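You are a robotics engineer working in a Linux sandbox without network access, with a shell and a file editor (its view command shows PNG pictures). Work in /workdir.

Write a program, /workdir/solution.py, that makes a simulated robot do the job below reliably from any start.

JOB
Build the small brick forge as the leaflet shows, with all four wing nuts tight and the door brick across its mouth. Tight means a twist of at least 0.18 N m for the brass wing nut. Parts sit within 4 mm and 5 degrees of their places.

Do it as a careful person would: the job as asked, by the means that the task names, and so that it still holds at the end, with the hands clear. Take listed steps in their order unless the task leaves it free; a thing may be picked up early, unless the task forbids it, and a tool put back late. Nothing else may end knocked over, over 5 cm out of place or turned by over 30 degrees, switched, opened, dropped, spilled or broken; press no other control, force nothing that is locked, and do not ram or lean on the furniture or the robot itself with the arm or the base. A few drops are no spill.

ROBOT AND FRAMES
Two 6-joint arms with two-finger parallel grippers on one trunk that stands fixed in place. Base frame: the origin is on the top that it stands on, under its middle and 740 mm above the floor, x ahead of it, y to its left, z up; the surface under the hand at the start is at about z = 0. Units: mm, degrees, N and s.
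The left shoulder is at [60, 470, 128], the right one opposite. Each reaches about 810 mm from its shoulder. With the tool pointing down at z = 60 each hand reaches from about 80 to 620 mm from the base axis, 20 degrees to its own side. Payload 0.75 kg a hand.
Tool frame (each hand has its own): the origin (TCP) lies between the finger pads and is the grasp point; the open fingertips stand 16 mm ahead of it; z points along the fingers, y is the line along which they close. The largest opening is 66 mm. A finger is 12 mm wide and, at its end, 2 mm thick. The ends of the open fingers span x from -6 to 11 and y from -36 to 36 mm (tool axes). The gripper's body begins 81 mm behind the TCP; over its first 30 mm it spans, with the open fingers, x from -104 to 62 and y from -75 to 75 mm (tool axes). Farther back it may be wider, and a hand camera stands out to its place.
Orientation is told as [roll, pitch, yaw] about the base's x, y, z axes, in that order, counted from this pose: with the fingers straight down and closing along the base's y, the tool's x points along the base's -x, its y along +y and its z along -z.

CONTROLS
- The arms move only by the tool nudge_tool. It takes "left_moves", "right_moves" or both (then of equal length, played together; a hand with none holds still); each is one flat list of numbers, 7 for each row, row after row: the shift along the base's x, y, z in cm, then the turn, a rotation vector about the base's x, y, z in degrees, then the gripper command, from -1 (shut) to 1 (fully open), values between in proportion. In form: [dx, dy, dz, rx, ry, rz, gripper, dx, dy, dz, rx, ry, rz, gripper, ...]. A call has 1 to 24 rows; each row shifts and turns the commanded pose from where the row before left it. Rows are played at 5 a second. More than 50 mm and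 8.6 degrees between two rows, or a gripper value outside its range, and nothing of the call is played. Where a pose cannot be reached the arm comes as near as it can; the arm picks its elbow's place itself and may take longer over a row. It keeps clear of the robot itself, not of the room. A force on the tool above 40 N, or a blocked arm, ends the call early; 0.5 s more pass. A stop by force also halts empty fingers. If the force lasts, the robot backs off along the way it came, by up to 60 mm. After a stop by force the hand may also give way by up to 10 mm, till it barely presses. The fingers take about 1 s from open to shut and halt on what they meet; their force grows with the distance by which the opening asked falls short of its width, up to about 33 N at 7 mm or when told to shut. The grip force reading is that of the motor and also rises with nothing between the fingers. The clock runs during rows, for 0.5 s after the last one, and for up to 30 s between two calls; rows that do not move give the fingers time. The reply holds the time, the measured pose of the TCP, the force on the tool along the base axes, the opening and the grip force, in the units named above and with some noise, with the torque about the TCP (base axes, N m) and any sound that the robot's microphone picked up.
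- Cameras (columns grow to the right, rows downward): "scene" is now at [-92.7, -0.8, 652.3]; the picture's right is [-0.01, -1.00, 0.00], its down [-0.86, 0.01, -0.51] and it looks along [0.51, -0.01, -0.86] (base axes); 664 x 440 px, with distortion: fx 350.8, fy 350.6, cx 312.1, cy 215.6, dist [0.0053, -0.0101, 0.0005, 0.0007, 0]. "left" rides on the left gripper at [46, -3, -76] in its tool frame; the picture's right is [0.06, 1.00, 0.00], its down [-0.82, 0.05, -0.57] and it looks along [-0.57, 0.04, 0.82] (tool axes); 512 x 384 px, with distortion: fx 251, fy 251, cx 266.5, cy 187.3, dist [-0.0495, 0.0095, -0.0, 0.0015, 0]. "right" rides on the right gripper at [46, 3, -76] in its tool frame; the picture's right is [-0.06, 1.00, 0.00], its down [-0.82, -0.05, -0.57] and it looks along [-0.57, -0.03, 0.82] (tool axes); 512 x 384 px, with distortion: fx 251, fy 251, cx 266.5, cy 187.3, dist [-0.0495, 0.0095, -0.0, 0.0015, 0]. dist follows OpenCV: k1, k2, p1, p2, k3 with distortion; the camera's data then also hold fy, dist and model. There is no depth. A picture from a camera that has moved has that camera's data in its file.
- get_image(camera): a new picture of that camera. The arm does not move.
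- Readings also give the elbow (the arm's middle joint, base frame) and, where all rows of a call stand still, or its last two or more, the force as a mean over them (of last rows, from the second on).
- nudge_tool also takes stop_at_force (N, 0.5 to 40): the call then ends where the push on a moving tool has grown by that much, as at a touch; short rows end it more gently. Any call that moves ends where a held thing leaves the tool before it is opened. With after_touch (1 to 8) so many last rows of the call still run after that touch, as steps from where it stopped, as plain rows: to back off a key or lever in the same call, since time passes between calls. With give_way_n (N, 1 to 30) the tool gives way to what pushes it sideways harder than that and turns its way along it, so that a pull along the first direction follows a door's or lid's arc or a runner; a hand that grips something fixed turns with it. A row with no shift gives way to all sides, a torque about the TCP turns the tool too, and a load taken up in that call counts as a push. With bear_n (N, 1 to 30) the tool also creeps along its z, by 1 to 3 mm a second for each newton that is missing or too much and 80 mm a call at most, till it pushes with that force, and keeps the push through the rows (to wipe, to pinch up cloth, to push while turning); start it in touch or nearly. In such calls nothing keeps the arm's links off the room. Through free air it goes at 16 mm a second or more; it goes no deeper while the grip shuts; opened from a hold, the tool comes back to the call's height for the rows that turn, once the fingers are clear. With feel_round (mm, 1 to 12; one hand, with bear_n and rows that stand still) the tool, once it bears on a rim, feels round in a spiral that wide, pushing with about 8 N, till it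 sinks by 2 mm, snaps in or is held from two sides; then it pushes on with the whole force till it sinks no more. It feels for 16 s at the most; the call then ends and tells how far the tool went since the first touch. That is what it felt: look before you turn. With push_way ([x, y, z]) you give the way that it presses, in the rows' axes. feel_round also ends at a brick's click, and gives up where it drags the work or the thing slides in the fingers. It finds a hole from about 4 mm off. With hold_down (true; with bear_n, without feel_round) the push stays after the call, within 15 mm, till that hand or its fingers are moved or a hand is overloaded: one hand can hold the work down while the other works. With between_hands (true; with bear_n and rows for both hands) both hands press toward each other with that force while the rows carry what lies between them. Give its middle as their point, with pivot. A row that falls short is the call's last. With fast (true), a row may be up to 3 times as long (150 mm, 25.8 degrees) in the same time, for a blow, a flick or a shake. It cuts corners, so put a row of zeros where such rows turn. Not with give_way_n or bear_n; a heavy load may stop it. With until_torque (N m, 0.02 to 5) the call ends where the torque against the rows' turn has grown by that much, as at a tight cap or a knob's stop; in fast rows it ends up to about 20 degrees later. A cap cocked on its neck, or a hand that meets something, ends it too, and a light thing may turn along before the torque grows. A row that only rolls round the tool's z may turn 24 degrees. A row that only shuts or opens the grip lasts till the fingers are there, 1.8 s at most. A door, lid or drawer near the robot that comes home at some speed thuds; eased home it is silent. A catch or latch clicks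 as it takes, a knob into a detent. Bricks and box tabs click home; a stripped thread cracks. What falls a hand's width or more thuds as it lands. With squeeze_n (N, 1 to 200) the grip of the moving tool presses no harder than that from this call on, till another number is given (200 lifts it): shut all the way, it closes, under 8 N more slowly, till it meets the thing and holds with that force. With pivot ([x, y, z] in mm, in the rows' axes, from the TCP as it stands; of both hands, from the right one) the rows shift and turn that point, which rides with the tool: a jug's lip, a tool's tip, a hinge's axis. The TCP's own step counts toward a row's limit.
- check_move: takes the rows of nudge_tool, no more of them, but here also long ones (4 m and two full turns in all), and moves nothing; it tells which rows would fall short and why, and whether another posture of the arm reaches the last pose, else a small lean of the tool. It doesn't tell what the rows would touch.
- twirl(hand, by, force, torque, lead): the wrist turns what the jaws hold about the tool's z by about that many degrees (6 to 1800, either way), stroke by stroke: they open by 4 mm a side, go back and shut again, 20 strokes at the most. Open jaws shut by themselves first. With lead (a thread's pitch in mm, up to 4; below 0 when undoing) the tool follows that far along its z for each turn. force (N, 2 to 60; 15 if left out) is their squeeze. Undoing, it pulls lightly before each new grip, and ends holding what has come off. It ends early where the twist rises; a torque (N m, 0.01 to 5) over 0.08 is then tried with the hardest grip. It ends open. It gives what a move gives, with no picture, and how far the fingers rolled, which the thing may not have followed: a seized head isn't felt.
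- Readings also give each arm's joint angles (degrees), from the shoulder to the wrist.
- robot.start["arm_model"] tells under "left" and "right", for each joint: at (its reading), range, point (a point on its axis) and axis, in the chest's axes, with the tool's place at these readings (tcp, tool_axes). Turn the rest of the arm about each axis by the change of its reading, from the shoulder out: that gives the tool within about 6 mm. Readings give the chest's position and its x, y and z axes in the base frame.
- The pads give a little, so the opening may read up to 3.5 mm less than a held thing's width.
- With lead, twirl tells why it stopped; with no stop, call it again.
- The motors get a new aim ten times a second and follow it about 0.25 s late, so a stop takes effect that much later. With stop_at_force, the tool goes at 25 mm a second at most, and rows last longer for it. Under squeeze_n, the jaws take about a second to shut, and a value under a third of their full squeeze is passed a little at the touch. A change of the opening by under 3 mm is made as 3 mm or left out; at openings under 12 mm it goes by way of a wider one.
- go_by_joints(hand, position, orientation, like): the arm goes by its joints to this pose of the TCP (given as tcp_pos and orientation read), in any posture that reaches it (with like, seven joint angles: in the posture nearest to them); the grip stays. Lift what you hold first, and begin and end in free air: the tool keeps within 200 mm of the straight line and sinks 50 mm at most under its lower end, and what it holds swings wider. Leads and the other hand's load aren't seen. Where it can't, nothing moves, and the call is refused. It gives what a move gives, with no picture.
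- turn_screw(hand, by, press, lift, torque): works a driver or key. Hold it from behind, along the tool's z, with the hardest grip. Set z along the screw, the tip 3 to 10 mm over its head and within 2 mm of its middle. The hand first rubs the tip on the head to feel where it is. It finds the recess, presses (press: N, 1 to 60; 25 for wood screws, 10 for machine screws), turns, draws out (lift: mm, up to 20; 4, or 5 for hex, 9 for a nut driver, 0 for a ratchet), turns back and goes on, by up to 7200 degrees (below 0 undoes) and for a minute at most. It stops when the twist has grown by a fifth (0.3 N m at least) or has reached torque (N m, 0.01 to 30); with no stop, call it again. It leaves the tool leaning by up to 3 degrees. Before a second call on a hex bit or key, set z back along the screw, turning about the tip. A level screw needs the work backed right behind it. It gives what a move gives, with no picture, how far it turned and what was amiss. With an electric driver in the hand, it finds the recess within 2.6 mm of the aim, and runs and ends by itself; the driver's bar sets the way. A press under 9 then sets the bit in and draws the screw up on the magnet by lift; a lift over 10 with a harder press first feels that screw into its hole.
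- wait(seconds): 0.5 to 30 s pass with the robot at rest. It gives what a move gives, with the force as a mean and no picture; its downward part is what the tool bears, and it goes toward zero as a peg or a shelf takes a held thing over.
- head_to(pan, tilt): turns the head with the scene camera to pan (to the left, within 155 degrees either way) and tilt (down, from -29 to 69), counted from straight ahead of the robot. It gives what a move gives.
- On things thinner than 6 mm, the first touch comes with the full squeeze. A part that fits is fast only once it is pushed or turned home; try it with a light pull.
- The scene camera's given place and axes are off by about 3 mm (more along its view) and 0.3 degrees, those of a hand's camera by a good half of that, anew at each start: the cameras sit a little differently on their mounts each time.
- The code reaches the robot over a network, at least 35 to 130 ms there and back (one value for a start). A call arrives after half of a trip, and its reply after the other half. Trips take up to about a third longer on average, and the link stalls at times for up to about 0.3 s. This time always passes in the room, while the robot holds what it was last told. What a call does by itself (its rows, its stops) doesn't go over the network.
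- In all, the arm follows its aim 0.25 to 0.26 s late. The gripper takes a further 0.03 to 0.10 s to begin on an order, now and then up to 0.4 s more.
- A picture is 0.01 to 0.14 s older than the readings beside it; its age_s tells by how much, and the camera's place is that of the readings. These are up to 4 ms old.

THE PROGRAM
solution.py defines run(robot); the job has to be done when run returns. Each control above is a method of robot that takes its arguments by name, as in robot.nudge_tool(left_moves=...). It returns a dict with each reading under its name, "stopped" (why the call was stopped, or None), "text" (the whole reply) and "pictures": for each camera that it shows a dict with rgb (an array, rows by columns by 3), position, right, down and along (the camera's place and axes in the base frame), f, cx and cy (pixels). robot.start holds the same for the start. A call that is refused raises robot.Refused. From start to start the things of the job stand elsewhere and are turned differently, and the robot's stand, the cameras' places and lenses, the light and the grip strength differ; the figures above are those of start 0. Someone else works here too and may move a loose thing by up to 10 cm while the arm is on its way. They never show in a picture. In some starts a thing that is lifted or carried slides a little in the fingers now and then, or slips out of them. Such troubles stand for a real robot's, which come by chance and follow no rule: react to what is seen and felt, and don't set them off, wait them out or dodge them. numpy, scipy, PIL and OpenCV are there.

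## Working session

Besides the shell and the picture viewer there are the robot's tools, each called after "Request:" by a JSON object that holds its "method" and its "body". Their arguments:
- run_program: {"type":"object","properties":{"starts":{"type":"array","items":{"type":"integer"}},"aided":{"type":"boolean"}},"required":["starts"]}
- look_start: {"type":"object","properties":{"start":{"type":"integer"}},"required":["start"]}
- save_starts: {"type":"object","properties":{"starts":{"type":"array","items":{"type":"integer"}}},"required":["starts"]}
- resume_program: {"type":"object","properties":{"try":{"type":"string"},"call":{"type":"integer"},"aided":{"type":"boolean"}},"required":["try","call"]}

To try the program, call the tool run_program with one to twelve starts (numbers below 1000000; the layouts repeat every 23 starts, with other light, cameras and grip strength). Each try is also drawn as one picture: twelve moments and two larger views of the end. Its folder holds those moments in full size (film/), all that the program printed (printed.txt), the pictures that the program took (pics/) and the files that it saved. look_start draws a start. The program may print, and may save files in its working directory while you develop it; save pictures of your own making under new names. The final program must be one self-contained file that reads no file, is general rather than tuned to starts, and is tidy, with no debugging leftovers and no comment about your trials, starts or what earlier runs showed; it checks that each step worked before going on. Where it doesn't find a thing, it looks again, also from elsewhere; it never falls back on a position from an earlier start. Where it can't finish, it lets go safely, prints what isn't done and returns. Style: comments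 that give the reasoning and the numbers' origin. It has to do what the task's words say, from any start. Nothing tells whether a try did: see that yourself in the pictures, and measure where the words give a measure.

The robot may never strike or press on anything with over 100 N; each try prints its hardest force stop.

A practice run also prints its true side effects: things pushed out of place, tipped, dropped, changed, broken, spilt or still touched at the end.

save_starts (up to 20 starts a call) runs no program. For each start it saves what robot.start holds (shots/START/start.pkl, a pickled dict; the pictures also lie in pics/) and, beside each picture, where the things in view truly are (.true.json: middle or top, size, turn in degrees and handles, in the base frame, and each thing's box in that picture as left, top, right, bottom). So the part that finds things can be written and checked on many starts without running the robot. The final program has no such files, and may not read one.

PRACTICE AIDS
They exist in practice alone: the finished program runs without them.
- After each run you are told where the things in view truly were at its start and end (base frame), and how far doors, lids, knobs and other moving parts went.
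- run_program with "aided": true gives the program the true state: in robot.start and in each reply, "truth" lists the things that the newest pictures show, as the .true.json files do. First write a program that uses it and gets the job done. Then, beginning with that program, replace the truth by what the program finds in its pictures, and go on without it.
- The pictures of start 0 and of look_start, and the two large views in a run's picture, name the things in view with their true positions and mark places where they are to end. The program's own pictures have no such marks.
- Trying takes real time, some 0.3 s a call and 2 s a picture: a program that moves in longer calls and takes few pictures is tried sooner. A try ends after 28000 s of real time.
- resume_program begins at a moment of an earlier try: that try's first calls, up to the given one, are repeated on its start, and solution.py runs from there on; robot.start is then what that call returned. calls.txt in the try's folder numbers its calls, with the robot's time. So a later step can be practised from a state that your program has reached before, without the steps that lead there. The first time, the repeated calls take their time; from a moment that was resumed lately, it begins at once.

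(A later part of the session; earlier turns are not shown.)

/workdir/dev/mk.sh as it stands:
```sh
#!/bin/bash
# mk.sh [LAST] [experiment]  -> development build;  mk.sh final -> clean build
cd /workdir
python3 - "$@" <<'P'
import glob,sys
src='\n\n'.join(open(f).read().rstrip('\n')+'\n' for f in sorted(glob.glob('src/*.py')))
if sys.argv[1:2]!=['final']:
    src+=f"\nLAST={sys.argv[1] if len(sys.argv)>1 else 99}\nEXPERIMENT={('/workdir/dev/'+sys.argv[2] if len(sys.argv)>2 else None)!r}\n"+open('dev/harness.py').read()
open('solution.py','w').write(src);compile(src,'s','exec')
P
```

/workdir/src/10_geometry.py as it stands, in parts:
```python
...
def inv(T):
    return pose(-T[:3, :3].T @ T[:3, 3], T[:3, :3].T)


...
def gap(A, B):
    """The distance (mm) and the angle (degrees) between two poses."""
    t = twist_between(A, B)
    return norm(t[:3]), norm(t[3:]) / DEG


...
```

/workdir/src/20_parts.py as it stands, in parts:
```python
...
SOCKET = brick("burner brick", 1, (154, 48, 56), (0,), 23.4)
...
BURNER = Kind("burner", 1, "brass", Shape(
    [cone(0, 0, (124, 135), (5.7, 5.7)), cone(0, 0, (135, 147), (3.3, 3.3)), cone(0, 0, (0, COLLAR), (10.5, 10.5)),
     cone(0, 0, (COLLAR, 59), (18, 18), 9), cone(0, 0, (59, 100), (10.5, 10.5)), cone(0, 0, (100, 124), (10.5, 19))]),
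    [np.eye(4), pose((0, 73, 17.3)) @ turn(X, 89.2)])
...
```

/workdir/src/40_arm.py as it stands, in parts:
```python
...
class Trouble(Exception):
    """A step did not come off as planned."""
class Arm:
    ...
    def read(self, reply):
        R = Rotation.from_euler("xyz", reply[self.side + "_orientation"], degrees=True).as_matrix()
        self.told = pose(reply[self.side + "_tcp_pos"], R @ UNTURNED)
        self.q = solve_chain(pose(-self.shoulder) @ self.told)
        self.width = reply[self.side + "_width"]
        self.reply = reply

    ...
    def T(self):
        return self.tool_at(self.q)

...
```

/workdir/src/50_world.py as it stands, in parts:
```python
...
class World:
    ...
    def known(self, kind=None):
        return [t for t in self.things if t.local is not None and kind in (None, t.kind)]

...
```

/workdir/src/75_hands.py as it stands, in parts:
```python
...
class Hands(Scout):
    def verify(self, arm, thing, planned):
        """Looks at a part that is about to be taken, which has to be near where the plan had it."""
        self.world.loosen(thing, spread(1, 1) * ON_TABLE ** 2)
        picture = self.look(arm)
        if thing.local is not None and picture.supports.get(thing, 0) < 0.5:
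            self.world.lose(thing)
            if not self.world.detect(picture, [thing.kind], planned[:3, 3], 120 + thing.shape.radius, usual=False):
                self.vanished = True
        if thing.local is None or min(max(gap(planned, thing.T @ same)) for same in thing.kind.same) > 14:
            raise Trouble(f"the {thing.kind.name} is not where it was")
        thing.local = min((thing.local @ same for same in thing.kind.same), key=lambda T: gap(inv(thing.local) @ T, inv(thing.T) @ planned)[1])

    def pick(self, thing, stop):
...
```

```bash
        starts = [0] + [a - FIRST_TURN for a in ahead if a % FIRST_TURN == 0][1:] + [a for a in back if a % FIRST_TURN == 0]
        for angle in itertools.islice(itertools.cycle(starts), 6):
            ready = arm.dipped(arm.angles_for(turned(angle, gate)), -3)
            arm.follow(arm.arc(tool(0) @ nut.local, arm.tool_at(ready)), 12)
            self.check_load(arm)
            foot = nut.local[:3, 3]
            ready = arm.tool_at(arm.dipped(arm.angles_for(turned(angle, gate)), -3))
            arm.settle(ready, (0.5, 0.5, 1.5, 1, 1, 4), foot)
            arm.dip(7 - arm.miss(ready, foot)[2], 6)
            arm.follow([arm.angles_for(turned(angle + a, gate - 3.5)) for a in np.linspace(0, FIRST_TURN, 7)[1:]], 20, free=False)
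            low = move(arm.T, foot)[2]
            arm.dip(-7, 6)
            if move(arm.T, foot)[2] - low < 2.5 and arm.width > 25:
                on_rod = raised(tool(0) @ nut.local, gate - 1)
                self.world.set(nut, flat(*on_rod[:3, 3], yaw_of(arm.T @ nut.local)), spread(0.5, (1, 1, 5)), self.world.base)
                arm.load, arm.opening = None, PAST_WINGS
                arm.play([aim_for(arm.q)], rests=2)
                self.rise(arm, 25)
                return
        raise Trouble("the wing nut's thread does not take")

    def screw_down(self, nut):
        """Turns a nut that has taken the thread till it is seated and tight."""
        arm, R = self.plan.fork(nut)
        self.make_way(arm)
        tight = stiff = False
        for _ in range(14):
            over = raised(astride(nut.T[:3, 3], R), 28)
            if norm(arm.miss(over)[:3]) > 25:
                self.travel(arm, arm.tool_at(self.fork_angles(arm, nut, over)), PAST_WINGS)
            else:
                arm.opening = PAST_WINGS
                arm.follow([np.r_[arm.angles_for(over)[:5], arm.q[5]]], 14)
            left = self.height_of(arm, nut)
            if tight and left < 2:
                return
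            if left > 1.2 and not stiff:
                tight, stiff = False, self.run_down(arm, nut, R, min(7, round((left - 0.7) / (PITCH / 2))))
            else:
                tight, stiff = self.tighten(arm, nut, R), False
        raise Trouble("the wing nut does not get tight")

    def height_of(self, arm, nut):
        """Looks at a nut on its rod, and returns how far it still is over the strap."""
        world, was = self.world, nut.T
        for mm, degrees in ((1, 10), (3, 50), (3, 50)):
            world.set(nut, was, spread((0.4, 0.4, mm), (0.5, 0.5, degrees)), world.base)
            picture = self.look(arm)
            self.check_forge(picture)
            if picture.supports.get(nut, 0) > 0.55:
                return nut.local[2, 3] - STRAP_TOP
        world.lose(nut)
        raise Trouble("the wing nut is not on its rod")

    def fork_angles(self, arm, nut, T):
        """The angles for a pose of the tool, rolled back as far as it can with the wings along the pads."""
        q = np.r_[arm.angles_for(T)[:5], 0]
        q[5] = (yaw_of(inv(arm.tool_at(q)) @ nut.T) + 160) % 180 - 160
        return q

    def run_down(self, arm, nut, R, strokes):
        """Spins a nut down by half turns: the fingers, a little apart, push its wings round like a fork.
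        Returns whether it has become stiff."""
        trim = np.zeros(3)
        for _ in range(strokes):
            goal = astride(nut.T[:3, 3], R)
            low, high = (self.fork_angles(arm, nut, pose(trim + Z * h) @ goal) for h in (0, 10))
            high[5] = low[5]
            arm.set_aim(aim_for(high))
            arm.opening = FORK
            arm.play([aim_for(low)], rests=2)
            astray = abs(arm.width - FORK) > 3
            stiff = not astray and arm.roll(STROKE_END, pace=36, until_torque=0.15)
            miss = arm.miss(goal, TIPS)[:3]
            pushed = max(0, arm.q[5] - FORK_LEAD - low[5])
            nut.local = raised(nut.local, -PITCH * pushed / 360) @ turn(Z, -pushed)
            arm.opening = PAST_WINGS
            arm.play([aim_for(np.r_[high[:5], arm.q[5] - 5])], rests=2)
            if stiff or astray or norm(miss) > 6:
                return bool(stiff)
            trim = np.clip(trim + 0.35 * miss, -3, 3)
        return False

    def tighten(self, arm, nut, R):
        """One slow stroke with the fingers shut on the boss. Returns whether the nut has taken the full twist."""
        goal = astride(nut.T[:3, 3], R)
        low, high = (self.fork_angles(arm, nut, raised(goal, h)) for h in (0, 10))
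        high[5] = low[5]
        arm.set_aim(aim_for(high))
        arm.opening = 24
        arm.follow([low], 10, free=False)
        arm.settle(arm.tool_at(low), (1.2, 1.2, 1.2, 2, 2, 8), TIPS, tries=3)
        arm.opening = 8
        arm.play([aim_for(arm.q)], rests=3)

        def gripping():  # the boss is 11 to 14 mm thick, and the wings wedge the fingers apart as they bear
            return 9 < arm.width < 23 and norm(arm.miss(goal, TIPS)[:2]) < 4.5
        tight = False
        if gripping() and arm.roll(min(low[5] + 200, STROKE_END + 30), pace=20, until_torque=0.2):
            for _ in range(10):
                if not gripping():
                    break
                if arm.twist > TIGHT:
                    arm.call("wait", seconds=0.5)
                    tight = arm.twist > 0.8 * TIGHT
                    if tight:
                        break
                arm.roll(arm.aim[5] + 4)
        pushed = max(0, arm.q[5] - 10 - low[5])
        nut.local = raised(nut.local, -PITCH * pushed / 360) @ turn(Z, -pushed)
        arm.opening = 30
        arm.play([aim_for(arm.q)], rests=2)
        return tight
E
cat > src/80_steps.py <<'E'
# ---------------------------------------------------------------------------
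# The job, step by step.
# ---------------------------------------------------------------------------


class Job(Hands):
    def __init__(self, robot):
        super().__init__(robot)
        self.parts = {}  # the part that was built in at each step
        self.done = set()

    def build(self):
        self.survey()
        if not self.world.known(BASE):
            self.seek(BASE)
        self.calibrate()
        for number in range(len(STEPS)):
            self.step(number)

    def step(self, number):
        """Works at a step, by whatever the state of its part calls for, till it is done."""
        kind, place = STEPS[number]
        trouble, last = None, "it is not in its place"
        for _ in range(24):
            try:
                if trouble:
                    last, trouble = trouble, None
                    self.recover()
                part = self.parts.get(number)
                if part and part.built_in:
                    if kind is NUT:
                        self.screw_down(part)
                    self.done.add(number)
                    return
                self.advance(number, kind, place)
            except (Trouble, self.robot.Refused) as error:
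                trouble = error
        raise Trouble(f"gave up on the {kind.name}: {last}")

    def advance(self, number, kind, place):
        """Finds the part for a step, or brings it one pick and place nearer."""
        world = self.world
        held = [arm.load for arm in world.arms if arm.load]
        if not held:
            self.glance()
        if not self.loose(kind):
            self.seek(kind)
        goal = forge_goal(kind, world.base.T @ place)
        for thing in held or sorted(self.loose(kind), key=lambda t: norm(t.T[:2, 3] - goal.T[:2, 3])):
            if thing.sketchy:
                self.inspect(thing)
                return
            way = self.plan.route(thing, goal)
            if way:
                if self.carry(thing, way):
                    self.parts[number] = thing
                    thing.built_in = True
                return
        raise Trouble(f"no way to bring the {kind.name} to its place")

    def carry(self, thing, way):
        """One pick and place. Returns whether the part is now in the forge."""
        _, pick, end, place = way
        base = self.world.base
        local = inv(base.T) @ end.T
        if thing is not pick.arm.load:
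            self.pick(thing, pick)
        thing.failures += end.final or thing.failures % 3 == 2
        self.place(end._replace(T=base.T @ local) if end.final else end, place)
        if end.final and thing.kind is not NUT:
            self.check_place(pick.arm, thing, local)
        return end.final

    def check_place(self, arm, thing, local):
        """Looks whether a part that was let go sits in its place. It is first tried there, and only then sought around it."""
        world, free = self.world, thing.kind in (SHORT, SOCKET, DOOR)
        near, wide = spread((1.5, 1.5, 0.4), (0.3, 0.3, 1.5)) * (1 if free else 0.25), spread((6, 6, 6), (4, 4, 6))
        for attempt in range(2):
            world.set(thing, world.base.T @ local, near, world.base)
            picture = self.look(arm) if attempt == 0 else self.view_by_either(thing.T[:3, 3], 90) or self.look(arm)
            support = picture.supports.get(thing, 0)
            if support < 0.55:
                world.set(thing, world.base.T @ local, wide, world.base)
                if world.fit(picture, [thing]).get(thing, 0) < max(0.55, support + 0.2):
                    continue
            far, angle = gap(thing.local, local)
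            if far < 3.2 and (angle < 4 or thing.kind is BURNER):
                return
            if attempt:
                raise Trouble(f"the {thing.kind.name} sits {far:.1f} mm and {angle:.1f} degrees off")
        if support < 0.3:
            world.lose(thing)
            self.vanished = True
            raise Trouble(f"the {thing.kind.name} does not show in its place")
        world.set(thing, world.base.T @ local, near, world.base)

    def recover(self):
        """Frees the hands after something went wrong, and finds out what they still hold."""
        world = self.world
        for arm in world.arms:
            arm.call("wait", seconds=0.5)
            thing = arm.load
            if thing and arm.width < 4:
                world.set_down(thing, flat(*thing.T[:2, 3], 0, yaw_of(thing.T)) @ thing.kind.upright, 20, 20)
                thing.sketchy, arm.load = True, None
            if not arm.load and arm.width < 24:
                arm.set_opening(30)
            self.lift_clear(arm, 0)
        if world.base.doubts:
            self.survey()

    def finish(self):
        """Puts down what a hand still holds, takes the hands away and tells how things stand."""
        for arm in self.world.arms:
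            try:
                if arm.load:
                    way = self.plan.relay(arm.load, [self.plan.as_held(arm)], [], self.plan.obstacles(arm.load))
                    if way:
                        self.place(*way[2:])
                self.lift_clear(arm, 0)
                self.park(arm)
            except (Trouble, self.robot.Refused) as trouble:
                print(f"The {arm.side} hand could not be cleared: {trouble}.")
        left = [STEPS[number][0].name for number in range(len(STEPS)) if number not in self.done]
        print("Not done: " + ", ".join(left) + "." if left else "The forge is built and its wing nuts are tight.")


def run(robot):
    job = Job(robot)
    try:
        job.build()
    except (Trouble, robot.Refused) as trouble:
        print(f"Stopped: {trouble}.")
    job.finish()
E
python3 - <<'P'
def sub(f,a,b):
    s=open(f).read(); assert a in s,(f,a); open(f,'w').write(s.replace(a,b,1))
f='/workdir/src/40_arm.py'
sub(f,"def miss(self, goal, point):","def miss(self, goal, point=(0, 0, 0)):")
sub(f,'''    def dipped(self''','''    def arc(self, centre, goal):
        """The angles along a way to a pose that swings round the upright line through a centre."""
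        angle = twist_between(self.T, goal)[5] / DEG
        rest = twist_between(self.T, about(centre, -angle) @ goal)
        shares = np.linspace(0, 1, 2 + int(abs(angle) / 10))[1:]
        return [self.angles_for(about(centre, angle * s) @ twisted(self.T, rest * s)) for s in shares]

    def dipped(self''')
# raised/about move to geometry
f='/workdir/src/60_plan.py'
s=open(f).read();a=s.index('def raised(');b=s.index('def grip_at(');blk=s[a:b];open(f,'w').write(s[:a]+s[b:])
sub('/workdir/src/10_geometry.py','def inv(T):',blk+'def inv(T):')
f='/workdir/dev/harness.py'
sub(f,"""for n, f in list(vars(Job).items()):
    if callable(f) and n not in ('__init__', 'look', 'missing', 'make_way', 'park', 'check_load', 'rise', 'build', 'travel', 'loose', 'seen'): trace(Job, n)""",
"""for c in Job.__mro__[:-1]:
  for n, f in list(vars(c).items()):
    if callable(f) and n not in ('__init__', 'look', 'missing', 'make_way', 'park', 'check_load', 'rise', 'build', 'travel', 'loose', 'seen', 'review', 'check_forge', 'fork_angles', 'view_by_either', 'advance', 'glance', 'lift_clear'): trace(c, n)
for n in ('advance', 'check_load', 'check_forge', 'travel'):
    def quiet(f):
        def g(self, *a, **k):
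            try: return f(self, *a, **k)
            except Trouble as e:
                if not hasattr(e, 'told'): e.told = 1; say('TROUBLE', e)
                raise
        return g
    setattr(Job, n, quiet(getattr(Job, n)))""")
sub(f,"done={k: ix(v) for k, v in job.done.items()}, calls","parts={k: ix(v) for k, v in job.parts.items()}, finished=job.done, calls")
sub(f,"job.done = {k: w.nodes[v] for k, v in d['done'].items()}; Dev.calls","job.parts = {k: w.nodes[v] for k, v in d.get('parts', d.get('done')).items()}; job.done = d.get('finished', set(job.parts)); Dev.calls")
sub(f,"for k, v in s.items(): setattr(n, k, w.nodes[v[1]] if isinstance(v, tuple) and len(v) == 2 and v[0] == '#' else v)","for k, v in s.items(): setattr(n, k, w.nodes[v[1]] if isinstance(v, tuple) and len(v) == 2 and v[0] == '#' else Grip(*v) if k == 'grip' and v else v)")
sub(f,"(('#', ix(v)) if isinstance(v, (Node, Arm)) else v)","(('#', ix(v)) if isinstance(v, (Node, Arm)) else list(v) if k == 'grip' and v else v)")
sub(f,"@wrap(Planner, 'route')","""@wrap(Arm, 'roll')
def _(f, arm, *a, **k):
    q0 = arm.q[5]; b = inv(Dev.job.world.base.T); t0 = move(b @ arm.T, TIPS); w0 = arm.width; r = f(arm, *a, **k)
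    say('roll', round(q0), '->', round(arm.q[5], 1), 'STOP' if r else '', 'tips', t0.round(1), move(b @ arm.T, TIPS).round(1), 'lean', round(180 - tilt_of(arm.T), 1), 'q3', round(arm.q[2]), 'tw', round(arm.twist, 2), 'w', w0, arm.width); return r
@wrap(Hands, 'height_of')
def _(f, job, arm, nut):
    r = f(job, arm, nut); say('height', round(r, 2), brief(nut), [(t['centre'], t['yaw']) for t in Dev.last.get('truth', []) if 'nut' in t['name'] and t['centre'][2] > 100 or 'base' in t['name']]); return r
@wrap(Planner, 'route')""")
P
dev/mk.sh 99; cat dev/t_plan.py
```

```text
from base import *
exec(open('viz.py').read())
import time,os
class R:
    def __init__(s,st): s.start=st
def lean(T): return round(180-tilt_of(T))
for n in map(int,sys.argv[1:]):
    w=World(R(start(n)));P=Planner(w);t0=time.time()
    for t in truth(n):
        k=NAMES[t['name']];th=[x for x in w.things if x.kind is k and x.local is None][0];w.set(th,true_pose(t),spread(1,1))
        if k is STRAP: w.rack.append(th.T)
    for a in w.arms:
        s=1 if a.side=='left' else -1;a.q=a.reach(grip_at((230,s*540,260),180+25*s,0,0))
    out=[]
    for kind,place in STEPS:
        goal=forge_goal(kind,w.base.T@place);txt=kind.name[:5]+':'
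        c=[t for t in w.known(kind) if not t.built_in]
        if not c:
            t=[x for x in w.things if x.kind is kind and x.local is None][0];w.set(t,flat(300,-330,0,50)@kind.rests[0],spread(1,1));c=[t]
        th=min(c,key=lambda t:norm(t.T[:2,3]-goal.T[:2,3]))
        for _ in range(4):
            r=P.route(th,goal)
            if not r:
                ob=P.obstacles(th);txt+=f'FAIL(end {len(P.endings(kind,goal,ob))} picks {len(P.picks(kind,th.T,ob,itertools.product(w.arms,grips(kind,is_lying(kind,th.T)))))} at {th.T[:3,3].round()} {round(yaw_of(th.T))})';break
            cost,pick,g,pl=r;txt+=f'{pick.arm.side[0].upper()}{lean(pick.tool)}'+(f'd{pl.drop}' if pl.drop else '')+(f'({cost:.0f})' if cost>3 else '')
            w.set(th,g.T if g.final or kind is not NUT else flat(*g.T[:2,3],0,yaw_of(g.T))@(NUT_LYING if is_lying(NUT,g.T) else NUT_STANDING),spread(1,1))
            if g.final: break
        w.set(th,goal.T,spread(1,1));th.built_in=True;out.append(txt) if 'FAIL' in txt or not os.environ.get('F') else 0
    print(n,round(time.time()-t0),' '.join(out),flush=True)
```

```bash
cd /workdir; python3 - <<'P'
def sub(f,a,b):
    s=open(f).read(); assert a in s,(f,a); open(f,'w').write(s.replace(a,b,1))
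f='src/75_hands.py'
sub(f,"""        if thing.local is None or min(max(gap(planned, thing.T @ same)) for same in thing.kind.same) > 14:
            raise Trouble(f"the {thing.kind.name} is not where it was")
        thing.local = min((thing.local @ same for same in thing.kind.same), key=lambda T: gap(inv(thing.local) @ T, inv(thing.T) @ planned)[1])
""","""        if thing.local is not None:
            thing.local = thing.local @ min(thing.kind.same, key=lambda same: gap(planned, thing.T @ same)[1])
        if thing.local is None or max(gap(planned, thing.T)) > 14:
            raise Trouble(f"the {thing.kind.name} is not where it was")
""")
f='src/80_steps.py'
sub(f,"""        for thing in held or""","""        if kind is BURNER:  # it goes where the hole has come to lie
            goal.T[:2, 3] = world.known(SOCKET)[0].T[:2, 3]
        for thing in held or""")
P
dev/mk.sh 99; cd dev; (timeout 280 python3 t_plan.py 0 1 2 3 4 5 6 7 8 9 10 > ../tmp/pa.txt 2>&1 &) ; timeout 280 python3 t_plan.py 11 12 13 14 15 16 17 18 19 20 21 22 > ../tmp/pb.txt 2>&1; sleep 10; cat ../tmp/pa.txt ../tmp/pb.txt | sed 's/wall ://g; s/short://g; s/roof ://g; s/wing :/n/g; s/strap:/s/g'
```

```text
0 42 L12d5 L0(5)R12d5 R8 L0 L0(4)R25 L0 R0 R0 sR0d5 sR0d5 nR0(6)R38(4)R0 nR38(3)R0 nR38(4)R0 nR38(4)R0 burne:R0 burne:L60 door :L20
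1 44 L12d15(4) R8d7 R17(5)R8 L25 L0R0 L35 R0 R0 sR0d5 sR0d5 nR42(4)R8 nR38(3)R0 nFAIL(end 20 picks 0 at [ 295. -326.    8.] 50) nFAIL(end 10 picks 0 at [ 295. -326.    8.] 50) burne:R0 burne:L60 door :R0R20
2 15 L35d11(5) L12d5 L8 L35 L0 L0 L0 L8 sR12d5 sR0d3(5)L0d3 nR0(6)R38(4)R0 nR0(6)R38(4)L0 nFAIL(end 6 picks 0 at [ 295. -326.    8.] 50) nFAIL(end 10 picks 0 at [ 295. -326.    8.] 50) burne:R35 burne:L60 door :FAIL(end 0 picks 112 at [518. 247.   0.] -102)
3 28 L25d13(4) R8d7 L8 L0 L0R0 L12 L12 R0 sR12d5 sR0d5 nFAIL(end 10 picks 0 at [477. -86.   8.] 83) nR0(6)R38(4)R0 nR38(5)L0 nR38(4)R0 burne:R17 burne:L60 door :L35(5)L20
4 30 R12d15 R8d7 R8 L0R0 L0R0 L35 R0 R0 sR0d5 sR0d5 nR25(7)R38(3)R0 nR42(3)R0 nR38R0 nR38(3)R0 burne:R0 burne:L60 door :L50
5 17 L8d7 L17d9 L8 L0 L17 L0 R12 R0 sR8d5(3) sR0d5 nR0(6)R42(4)L0 nR0(6)R38R0 nFAIL(end 14 picks 0 at [ 295. -326.    8.] 50) nFAIL(end 20 picks 0 at [ 295. -326.    8.] 50) burne:R17 burne:L60 door :L20
6 21 L8d7 L0(5)R8d7 L12 L0 L0(3)R0 L17 R0 R0 sR0d5 sR0d5 nR38(4)R8 nR38(3)R0 nR38(4)R0 nR42(4)R0 burne:L17 burne:L60 door :L20
7 12 L8d7 R8d7 L8 L0 L25 L8 R17 R0 sR17d5 sR0d5 nR38(4)L0 nR12(7)R38(4)R8 nFAIL(end 14 picks 0 at [ 295. -326.    8.] 50) nFAIL(end 18 picks 0 at [ 295. -326.    8.] 50) burne:R17 burne:L60 door :L20
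8 25 L8d7 L12d5 L8 L0 L8 L35(3) R25 R12 sR0d3(4)L0d3 sR8d5 nR0(7)R38(4)L0 nR38(5)R16 nFAIL(end 10 picks 0 at [ 295. -326.    8.] 50) nFAIL(end 20 picks 0 at [ 295. -326.    8.] 50) burne:R25 burne:L60 door :L20
9 26 R8d7 L0(4)R8d7 R8 L25 L12(4)R0 R8 R0 R0 sR0d5 sR0d5 nR38(5)R8 nR38(4)R0 nR0(6)R38(3)R0 nR0(6)R38(3)R0 burne:R0 burne:L60 door :L35
10 17 L8d7 L0(5)R8d7 L8 L0 L35 L12 R17 R0 sR12d5 sR0d5 nR38(6)L0 nR30(9)R38(4)R0 nFAIL(end 14 picks 0 at [ 295. -326.    8.] 50) nFAIL(end 16 picks 0 at [ 295. -326.    8.] 50) burne:R17 burne:L60 door :L20
11 13 L8d7 R8d7 L12 L0 L35 L17 R25 R0 sR17d5(4) sR0d5 nR0(6)R38(5)L8 nR38(4)R8 nFAIL(end 14 picks 0 at [ 295. -326.    8.] 50) nFAIL(end 14 picks 0 at [ 295. -326.    8.] 50) burne:R25 burne:L60 door :L20
12 43 R8d7 L0(3)R8d7 L0R8 L0R0 L0R0 L45d7(4) R0 R0 sR0d5 sR0d5 nR12(6)R38(3)R0 nR12(7)R38(3)R0 nR25(9)R38(3)R0 nR25(8)R38(3)R0 burne:R0 burne:L60 door :L35(5)R20
13 17 L12d15 L0(4)R8d7 L8 L0 L0R0 L12 R0 R0 sR0d5 sR0d5 nFAIL(end 14 picks 0 at [432. -76.   8.] 99) nR38(3)R0 nR38(5)L0 nR38(4)R0 burne:R8 burne:L60 door :L20
14 32 L0d13 L0(4)R8d7 L8 L0 L25 L12 L12 R8 sR17d5(5) sR0d5 nR38(3)L0 nR38(5)R8 nFAIL(end 10 picks 0 at [ 295. -326.    8.] 50) nFAIL(end 16 picks 0 at [ 295. -326.    8.] 50) burne:R25 burne:L60 door :L35(5)L20
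15 32 R12d5 L0(3)R8d7 R8(4)R8 L25 L0R0 L35 R0 R0 sR0d5 sR0d5 nR38(5)R8 nR30(9)R38(3)R0 nFAIL(end 18 picks 0 at [ 295. -326.    8.] 50) nFAIL(end 10 picks 0 at [ 295. -326.    8.] 50) burne:R0 burne:L60 door :L20
16 27 R25d13(4) R8d7 L0R8 L0R0 L0R0 L0R0 R0 R0 sR0d5 sR0d5 nR38(4)R0 nR38(5)R0 nR46(4)R0 nR46(4)R0 burne:R0 burne:L60 door :L50
17 38 L12d5 R8d7 L0R8 L17 L0(3)R0 L0R0 R0 R0 sR0d5 sR0d5 nR0(7)R38(5)R8 nR0(6)R42(3)R0 nR0(6)R38R0 nR0(6)R38(3)R0 burne:R0 burne:L60 door :L20
18 24 L35d11(5) R8d7 L0(3)R8 L35 L0R0 L35 R0 R0 sR0d5 sR0d5 nR0(6)R38(3)R0 nR38(3)R0 nFAIL(end 18 picks 0 at [ 295. -326.    8.] 50) nFAIL(end 10 picks 0 at [ 295. -326.    8.] 50) burne:R0 burne:L60 door :R20
19 41 R12d5 L0(3)R8d7 R25(4)R8 L35 L0R0 L0R0 R0 R0 sR0d5 sR0d5 nR0(7)R38(3)R0 nR38(3)R0 nR38R0 nR38R0 burne:R0 burne:L60 door :L35
```

Request:
{"method": "resume_program", "body": {"try": "015_start1", "call": 338, "aided": true}}

```text
start 1: the program ran to its end; ended at 5077 s after 2274 calls; force stops 4, the hardest at 48 N; side effects: none; picture: runs/026_start1/film.png
truly, at the start (base frame, mm): forge base middle [313.0, -90.0, 74.0], turned -90.0 degrees; wall brick middle [292.0, 51.0, 16.0], turned -84.0 degrees; wall brick middle [173.0, 172.0, 16.0], turned -100.0 degrees; wall brick middle [128.0, -27.0, 16.0], turned -153.0 degrees; wall brick middle [293.0, 355.0, 16.0], turned 126.0 degrees; short brick middle [492.0, 8.0, 16.0], turned 36.0 degrees; roof brick middle [62.0, -184.0, 16.0], turned -156.0 degrees; clamp strap middle [265.0, -434.0, 15.0], turned -8.0 degrees; short brick middle [485.0, 214.0, 16.0], turned -145.0 degrees; roof brick middle [585.0, -432.0, 16.0], turned -19.0 degrees; clamp strap middle [257.0, -490.0, 15.0], turned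 -8.0 degrees; burner brick middle [368.0, -300.0, 28.0], turned -141.0 degrees; gas burner middle [421.0, 131.0, 74.0], turned -130.0 degrees; door brick middle [497.0, -162.0, 37.0], turned 90.0 degrees; brass wing nut middle [397.0, -540.0, 5.0], turned 104.0 degrees; brass wing nut middle [407.0, -640.0, 5.0], turned -79.0 degrees
truly, at the end (base frame, mm): forge base middle [314.0, -90.0, 74.0], turned -90.0 degrees; wall brick middle [336.0, -30.0, 54.0], turned 90.0 degrees; wall brick middle [336.0, -31.0, 86.0], turned 90.0 degrees; wall brick middle [335.0, -150.0, 54.0], turned 90.0 degrees; wall brick middle [334.0, -149.0, 86.0], turned 90.0 degrees; roof brick middle [385.0, -90.0, 118.0], turned 90.0 degrees; clamp strap middle [386.0, -89.0, 136.0], turned 90.0 degrees; roof brick middle [284.0, -90.0, 118.0], turned 90.0 degrees; clamp strap middle [284.0, -89.0, 136.0], turned 90.0 degrees; burner brick middle [336.0, -90.0, 130.0], turned 90.0 degrees; gas burner middle [462.0, 213.0, 18.0], turned 152.0 degrees; door brick middle [497.0, -162.0, 37.0], turned 90.0 degrees; brass wing nut middle [386.0, -149.0, 148.0], turned -76.0 degrees; brass wing nut middle [284.0, -149.0, 148.0], turned -59.0 degrees; brass wing nut middle [284.0, -31.0, 148.0], turned 124.0 degrees; brass wing nut middle [386.0, -31.0, 148.0], turned 109.0 degrees
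"solution.py", line 2157, in run
    for n in range(number, len(STEPS)): job.step(n)
                                        ~~~~~~~~^^^
  File "solution.py", line 2078, in <lambda>
    f = getattr(cls, name); setattr(cls, name, lambda self, *a, **k: h(f, self, *a, **k))
                                                                     ~^^^^^^^^^^^^^^^^^^
  File "solution.py", line 2120, in _
    return f(job, number)
  File "solution.py", line 2058, in g
    try: return f(self, *a, **k)
                ~^^^^^^^^^^^^^^^
  File "solution.py", line 1922, in step
    raise Trouble(f"gave up on the {kind.name}: {last}")
<run_path>.Trouble: gave up on the burner: no loose burner is to be seen

calls 2612 time 5076.9 cpu 325 done 15 troubles 33
```

```bash
cd /workdir; grep -v -e 'follow' -e ' look ' -e settle -e opening runs/026_start1/notes.txt | cut -c1-210 | head -150
```

```text
[338 0s] resumed 0.19999999999998863 /workdir/tmp/ck/015_start1_338.pkl
[339 528s] CHECKPOINT step 10 call 339
[339 528s] step 10
[340 528s]   inspect wing nut@[ 235.7 -375.4    0. ]/0
[340 528s]     view right [ 235.68 -375.39    0.  ] 60
[343 535s]     found [('wing nut@[ 241.1 -381.7    8.2]/-158', 0.91)] cpu 1.1
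[344 535s]   route [4.480966619318959,Stop(right <[ 234.2 -364.9   16.6] y-68 t142> o52 d0),Goal(<[ 191.4 -252.8    3.2] y63 t20> False),Stop(right <[ 183.4 -248.6   21.1] y153 t126> o41 d0)] cpu 2.2
[344 535s]   carry wing nut@[ 241.1 -381.7    8.2]/-158 [4.480966619318959,Stop(right <[ 234.2 -364.9   16.6] y-68 t142> o52 d0),Goal(<[ 191.4 -252.8    3.2] y63 t20> False),Stop(right <[ 183.4 -248.6   21.1] y
[344 535s]     pick wing nut@[ 241.1 -381.7    8.2]/-158 Stop(right <[ 234.2 -364.9   16.6] y-68 t142> o52 d0)
[346 545s]       verify right wing nut@[ 241.1 -381.7    8.2]/-158 <[ 241.1 -381.7    8.2] y-158 t112>
[348 547s]       verify right wing nut@[ 239.8 -380.9    8.2]/-157 <[ 241.1 -381.7    8.2] y-158 t112>
[356 555s]     place Goal(<[ 191.4 -252.8    3.2] y63 t20> False) Stop(right <[ 183.4 -248.6   21.1] y153 t126> o41 d0)
[363 569s]   inspect wing nut@[ 191.4 -252.8    3.2]/63
[363 569s]     view right [ 191.4  -252.76    0.  ] 60
[365 573s]     found [('wing nut@[ 188.8 -250.6    0. ]/64', 0.91)] cpu 1.1
[366 573s]   route [1.0,Stop(right <[ 188.  -250.2   18.4] y154 t172> o52 d0),Goal(<[388.5 -31.6 139. ] y150 t0> True),Stop(right <[388.  -32.4 157.4] y-120 t172> o41 d0)] cpu 0.6
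[366 573s]   carry wing nut@[ 188.8 -250.6    0. ]/64 [1.0,Stop(right <[ 188.  -250.2   18.4] y154 t172> o52 d0),Goal(<[388.5 -31.6 139. ] y150 t0> True),Stop(right <[388.  -32.4 157.4] y-120 t172> o41 d0)]
[366 573s]     pick wing nut@[ 188.8 -250.6    0. ]/64 Stop(right <[ 188.  -250.2   18.4] y154 t172> o52 d0)
[367 578s]       verify right wing nut@[ 188.8 -250.6    0. ]/64 <[ 188.8 -250.6    0. ] y64 t0>
[369 579s]       verify right wing nut@[ 188.5 -251.2    0. ]/64 <[ 188.8 -250.6    0. ] y64 t0>
[376 586s]     place Goal(<[388.5 -31.6 139. ] y150 t0> True) Stop(right <[388.  -32.4 157.4] y-120 t172> o41 d0)
[378 592s]       start_thread right . 9.025993767262605
[393 611s]   screw_down wing nut@[388.5 -31.6 147. ]/105
[394 613s]     height_of right wing nut@[388.5 -31.6 147. ]/105
[395 613s]     height 7.69 wing nut@[388.3 -31.5 146.7]/103 [([314.0, -90.0, 74.0], -90.0)]
[395 613s]     run_down right wing nut@[388.3 -31.5 146.7]/103 [[-0.56 -0.82  0.08]
 [-0.81  0.57  0.11]
 [-0.14 -0.01 -0.99]] 7
[398 618s]       roll -48 -> 89.6  tips [ 52.3  58.6 143. ] [ 51.6  59.  143.9] lean 7.4 q3 47 tw 0.07 w 16.6 17.0
[402 628s]       roll -129 -> 89.5  tips [ 52.1  58.5 149. ] [ 51.6  58.4 148.3] lean 7.5 q3 47 tw 0.06 w 17.0 17.4
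[406 637s]       roll -129 -> 89.5  tips [ 52.3  59.9 148.6] [ 52.9  58.2 149.5] lean 7.7 q3 46 tw 0.05 w 17.4 17.0
[410 646s]       roll -129 -> 89.4  tips [ 51.6  59.1 147.2] [ 54.1  58.3 149.8] lean 8.0 q3 46 tw 0.04 w 17.0 17.4
[414 656s]       roll -129 -> 89.6  tips [ 51.5  60.5 149.3] [ 52.4  58.2 147.5] lean 7.8 q3 47 tw 0.06 w 17.4 17.0
[418 665s]       roll -129 -> 89.3  tips [ 51.1  60.1 146.7] [ 53.2  58.4 148.3] lean 8.0 q3 47 tw 0.03 w 17.0 17.4
[422 674s]       roll -129 -> 89.6  tips [ 49.6  60.9 149.3] [ 52.9  58.1 148.5] lean 8.0 q3 47 tw 0.0 w 17.4 15.5
[424 677s]     height_of right wing nut@[388.3 -31.5 142.6]/5
[425 677s]     height 4.07 wing nut@[388.5 -31.5 143.1]/0 [([314.0, -90.0, 74.0], -90.0)]
[425 677s]     run_down right wing nut@[388.5 -31.5 143.1]/0 [[-0.56 -0.82  0.08]
 [-0.81  0.57  0.11]
 [-0.14 -0.01 -0.99]] 5
[428 685s]       roll -125 -> 89.6  tips [ 52.3  59.8 143.3] [ 52.1  58.4 143.6] lean 7.5 q3 48 tw 0.03 w 16.6 17.0
[432 694s]       roll -129 -> 89.5  tips [ 52.2  59.5 143.7] [ 53.4  58.5 144.9] lean 7.8 q3 47 tw 0.09 w 17.0 17.4
[436 704s]       roll -129 -> 89.5  tips [ 51.4  59.3 145.2] [ 53.2  58.5 144.2] lean 7.8 q3 48 tw 0.05 w 17.4 17.0
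[440 713s]       roll -129 -> 89.6  tips [ 51.5  60.  144.4] [ 52.9  58.2 145.1] lean 7.9 q3 48 tw 0.01 w 17.0 17.0
[444 722s]       roll -129 -> 89.4  tips [ 50.6  60.3 144.5] [ 52.7  58.3 144.9] lean 7.9 q3 48 tw 0.05 w 17.4 15.9
[446 724s]     height_of right wing nut@[388.5 -31.5 140. ]/-175
[447 724s]     height 1.46 wing nut@[388.7 -31.5 140.5]/-179 [([314.0, -90.0, 74.0], -90.0)]
[447 724s]     run_down right wing nut@[388.7 -31.5 140.5]/-179 [[-0.56 -0.82  0.08]
 [-0.81  0.57  0.11]
 [-0.14 -0.01 -0.99]] 1
[450 731s]         !! nudge_tool stopped in row 5 (right hand): the torque grew by the amount asked; the commanded pose is now the measured one ['stopped in row 5 (right hand): the torque grew by the amount ask
[450 731s]       roll -125 -> -53.5 STOP tips [ 52.9  59.9 142.4] [ 52.6  58.  143. ] lean 7.5 q3 48 tw 0.0 w 17.0 17.4
[452 734s]     height_of right wing nut@[388.7 -31.5 140.3]/148
[453 734s]     height 1.22 wing nut@[388.8 -31.5 140.2]/128 [([314.0, -90.0, 74.0], -90.0)]
[453 734s]     tighten right wing nut@[388.8 -31.5 140.2]/128 [[-0.56 -0.82  0.08]
 [-0.81  0.57  0.11]
 [-0.14 -0.01 -0.99]]
[458 740s]         !! nudge_tool stopped in row 3 (right hand): the torque grew by the amount asked; the commanded pose is now the measured one ['stopped in row 3 (right hand): the torque grew by the amount ask
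[458 740s]       roll -73 -> -52.3 STOP tips [ 51.1  58.8 143.2] [ 50.6  59.2 143.9] lean 7.9 q3 49 tw -0.03 w 12.6 12.2
[459 741s]       roll -52 -> -50.7  tips [ 50.6  59.2 143.9] [ 50.6  59.4 144. ] lean 7.9 q3 49 tw 0.27 w 12.2 12.2
[460 742s]       roll -51 -> -47.1  tips [ 50.6  59.4 144. ] [ 50.6  59.5 144.1] lean 7.9 q3 49 tw 0.31 w 12.2 12.2
[461 743s]       roll -47 -> -43.3  tips [ 50.6  59.5 144.1] [ 50.6  59.5 144.1] lean 7.9 q3 49 tw 0.36 w 12.2 12.2
[462 744s]       roll -43 -> -39.4  tips [ 50.6  59.5 144.1] [ 50.7  59.7 144.3] lean 8.0 q3 48 tw 0.38 w 12.2 12.2
[463 745s]       roll -39 -> -35.7  tips [ 50.7  59.7 144.3] [ 50.5  59.8 144.4] lean 8.1 q3 49 tw 0.38 w 12.2 12.2
[464 746s]       roll -36 -> -31.5  tips [ 50.5  59.8 144.4] [ 50.6  59.9 144.5] lean 8.1 q3 49 tw 0.47 w 12.2 12.2
[467 750s]     height_of right wing nut@[388.8 -31.5 140.1]/96
[468 750s]     height 1.55 wing nut@[388.9 -31.6 140.5]/108 [([314.0, -90.0, 74.0], -90.0)]
[469 751s] CHECKPOINT step 11 call 469
[469 751s] step 11
[470 751s]   inspect wing nut@[ 380.3 -435.5    0. ]/0
[470 751s]     view right [ 380.27 -435.48    0.  ] 60
[472 755s]     found [('wing nut@[ 386.8 -436.2    8.2]/-119', 0.84)] cpu 1.1
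[473 755s]   refind . burner brick@[ 371.9 -302.1   28. ]/39
[473 755s]     found [('burner brick@[ 302.2 -302.2   28. ]/-140', 0.99)] cpu 0.5
[473 755s]   route [6.0490868439273155,Stop(right <[ 377.2 -430.7   16.3] y-29 t180> o52 d0),Goal(<[ 379.  -391.9    9.2] y137 t112> False),Stop(right <[ 386.6 -383.7   17.3] y-133 t180> o41 d0)] cpu 3.4
[473 755s]   carry wing nut@[ 386.9 -436.2    8.2]/-119 [6.0490868439273155,Stop(right <[ 377.2 -430.7   16.3] y-29 t180> o52 d0),Goal(<[ 379.  -391.9    9.2] y137 t112> False),Stop(right <[ 386.6 -383.7   17.3
[473 755s]     pick wing nut@[ 386.9 -436.2    8.2]/-119 Stop(right <[ 377.2 -430.7   16.3] y-29 t180> o52 d0)
[474 765s]       verify right wing nut@[ 386.9 -436.2    8.2]/-119 <[ 386.9 -436.2    8.2] y-119 t112>
[476 767s]       verify right wing nut@[ 386.2 -436.8    8.2]/-119 <[ 386.9 -436.2    8.2] y-119 t112>
[485 775s]         !! nudge_tool stopped in row 1 (right hand): the force on the tool passed its limit at 41 N (the readings are from after the stop); the commanded pose is now the measured one ['stops so far: 
[486 776s]         !! nudge_tool None ['stops so far: 1, the hardest at 41 N']
[486 776s]       TROUBLE the fingers closed to 45.1 mm on the wing nut
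[486 776s]   recover
[487 777s]       !! wait None ['stops so far: 1, the hardest at 41 N']
[488 778s]       !! wait None ['stops so far: 1, the hardest at 41 N']
[489 780s]       !! nudge_tool None ['stops so far: 1, the hardest at 41 N']
[490 780s]   route [6.089316535313337,Stop(right <[ 376.5 -431.4   16.3] y-29 t180> o52 d0),Goal(<[ 419.6 -369.7    9.2] y13 t112> False),Stop(right <[ 422.1 -380.6   17.3] y103 t180> o41 d0)] cpu 3.2
[490 780s]   carry wing nut@[ 386.3 -436.8    8.2]/-119 [6.089316535313337,Stop(right <[ 376.5 -431.4   16.3] y-29 t180> o52 d0),Goal(<[ 419.6 -369.7    9.2] y13 t112> False),Stop(right <[ 422.1 -380.6   17.3] 
[490 780s]     pick wing nut@[ 386.3 -436.8    8.2]/-119 Stop(right <[ 376.5 -431.4   16.3] y-29 t180> o52 d0)
[491 784s]         !! nudge_tool None ['stops so far: 1, the hardest at 41 N']
[491 784s]       verify right wing nut@[ 386.3 -436.8    8.2]/-119 <[ 386.3 -436.8    8.2] y-119 t112>
[493 786s]         !! nudge_tool None ['stops so far: 1, the hardest at 41 N']
[493 786s]       verify right wing nut@[ 384.2 -443.     8.2]/-116 <[ 386.3 -436.8    8.2] y-119 t112>
[495 788s]         !! nudge_tool None ['stops so far: 1, the hardest at 41 N']
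[496 789s]         !! nudge_tool None ['stops so far: 1, the hardest at 41 N']
[497 790s]         !! nudge_tool None ['stops so far: 1, the hardest at 41 N']
[498 791s]         !! nudge_tool None ['stops so far: 1, the hardest at 41 N']
[499 792s]         !! nudge_tool None ['stops so far: 1, the hardest at 41 N']
[500 793s]         !! nudge_tool None ['stops so far: 1, the hardest at 41 N']
[501 794s]         !! nudge_tool None ['stops so far: 1, the hardest at 41 N']
[502 795s]         !! nudge_tool stopped in row 1 (right hand): the force on the tool passed its limit at 48 N (the readings are from after the stop); the commanded pose is now the measured one ['stops so far: 
[503 796s]         !! nudge_tool None ['stops so far: 2, the hardest at 48 N']
[503 796s]       TROUBLE the fingers closed to 38.9 mm on the wing nut
[503 796s]   recover
[504 797s]       !! wait None ['stops so far: 2, the hardest at 48 N']
[505 798s]       !! wait None ['stops so far: 2, the hardest at 48 N']
[506 800s]       !! nudge_tool None ['stops so far: 2, the hardest at 48 N']
[507 800s]   route [6.099944376949604,Stop(right <[ 374.  -438.2   16.4] y-26 t180> o52 d0),Goal(<[ 397.3 -362.4    9.2] y5 t112> False),Stop(right <[ 398.3 -373.5   17.3] y95 t180> o41 d0)] cpu 2.8
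[507 800s]   carry wing nut@[ 384.  -443.     8.3]/-116 [6.099944376949604,Stop(right <[ 374.  -438.2   16.4] y-26 t180> o52 d0),Goal(<[ 397.3 -362.4    9.2] y5 t112> False),Stop(right <[ 398.3 -373.5   17.3] y
[507 800s]     pick wing nut@[ 384.  -443.     8.3]/-116 Stop(right <[ 374.  -438.2   16.4] y-26 t180> o52 d0)
[508 804s]         !! nudge_tool None ['stops so far: 2, the hardest at 48 N']
[508 804s]       verify right wing nut@[ 384.  -443.     8.3]/-116 <[ 384.  -443.     8.3] y-116 t112>
[510 806s]         !! nudge_tool None ['stops so far: 2, the hardest at 48 N']
[510 806s]       verify right wing nut@[ 384.7 -449.1    8.3]/-110 <[ 384.  -443.     8.3] y-116 t112>
[512 807s]         !! nudge_tool None ['stops so far: 2, the hardest at 48 N']
[513 809s]         !! nudge_tool None ['stops so far: 2, the hardest at 48 N']
[514 810s]         !! nudge_tool None ['stops so far: 2, the hardest at 48 N']
[515 811s]         !! nudge_tool None ['stops so far: 2, the hardest at 48 N']
[516 812s]         !! nudge_tool None ['stops so far: 2, the hardest at 48 N']
[517 813s]         !! nudge_tool None ['stops so far: 2, the hardest at 48 N']
[518 814s]         !! nudge_tool stopped in row 2 (right hand): the force on the tool passed its limit at 45 N (the readings are from after the stop); the commanded pose is now the measured one ['stops so far: 
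[518 814s]       TROUBLE the right arm was stopped: stopped in row 2 (right hand): the force on the tool passed its limit at 45 N (the readings are from after the stop); the commanded pose is now the measured o
[518 814s]   recover
[519 815s]       !! wait None ['stops so far: 3, the hardest at 48 N']
[520 816s]       !! wait None ['stops so far: 3, the hardest at 48 N']
[521 817s]       !! nudge_tool None ['stops so far: 3, the hardest at 48 N']
[522 817s]   route [4.358570552202355,Stop(right <[ 366.1 -442.3   15.9] y160 t134> o52 d0),Goal(<[ 390.3 -417.2    3.2] y-40 t20> False),Stop(right <[ 395.6 -410.9   22.5] y-130 t134> o41 d0)] cpu 3.5
[522 817s]   carry wing nut@[ 384.4 -449.1    8.3]/-110 [4.358570552202355,Stop(right <[ 366.1 -442.3   15.9] y160 t134> o52 d0),Goal(<[ 390.3 -417.2    3.2] y-40 t20> False),Stop(right <[ 395.6 -410.9   22.5] 
[522 817s]     pick wing nut@[ 384.4 -449.1    8.3]/-110 Stop(right <[ 366.1 -442.3   15.9] y160 t134> o52 d0)
[523 826s]         !! nudge_tool None ['stops so far: 3, the hardest at 48 N']
[524 828s]         !! nudge_tool None ['stops so far: 3, the hardest at 48 N']
[524 828s]       verify right wing nut@[ 384.4 -449.1    8.3]/-110 <[ 384.4 -449.1    8.3] y-110 t112>
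[525 828s]         found [('wing nut@[ 388.8 -449.2    8.2]/-104', 0.65)] cpu 1.2
[526 831s]         !! nudge_tool None ['stops so far: 3, the hardest at 48 N']
[526 831s]       verify right wing nut@[ 388.8 -449.2    8.2]/-104 <[ 384.4 -449.1    8.3] y-110 t112>
[527 831s]         found [('wing nut@[ 390.5 -448.7    8.2]/-101', 0.61)] cpu 0.7
[528 833s]         !! nudge_tool None ['stops so far: 3, the hardest at 48 N']
[529 834s]         !! nudge_tool None ['stops so far: 3, the hardest at 48 N']
[530 836s]         !! nudge_tool None ['stops so far: 3, the hardest at 48 N']
[531 836s]         !! nudge_tool None ['stops so far: 3, the hardest at 48 N']
[532 837s]         !! nudge_tool None ['stops so far: 3, the hardest at 48 N']
[533 838s]         !! nudge_tool stopped in row 2 (right hand): the force on the tool passed its limit at 45 N (the readings are from after the stop); the commanded pose is now the measured one ['stops so far: 
[533 838s]       TROUBLE the right arm was stopped: stopped in row 2 (right hand): the force on the tool passed its limit at 45 N (the readings are from after the stop); the commanded pose is now the measured o
[533 838s]   recover
[534 840s]       !! wait None ['stops so far: 4, the hardest at 48 N']
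[535 841s]       !! wait None ['stops so far: 4, the hardest at 48 N']
[536 842s]       !! nudge_tool None ['stops so far: 4, the hardest at 48 N']
[537 842s]   route [5.435915265710419,Stop(right <[ 372.6 -445.3   16.6] y-11 t142> o52 d0),Goal(<[ 456.2 -387.1    3.2] y-17 t20> False),Stop(right <[ 458.8 -378.4   21.1] y73 t126> o41 d0)] cpu 3.0
[537 842s]   carry wing nut@[ 390.5 -448.7    8.2]/-101 [5.435915265710419,Stop(right <[ 372.6 -445.3   16.6] y-11 t142> o52 d0),Goal(<[ 456.2 -387.1    3.2] y-17 t20> False),Stop(right <[ 458.8 -378.4   21.1] 
[537 842s]     pick wing nut@[ 390.5 -448.7    8.2]/-101 Stop(right <[ 372.6 -445.3   16.6] y-11 t142> o52 d0)
```

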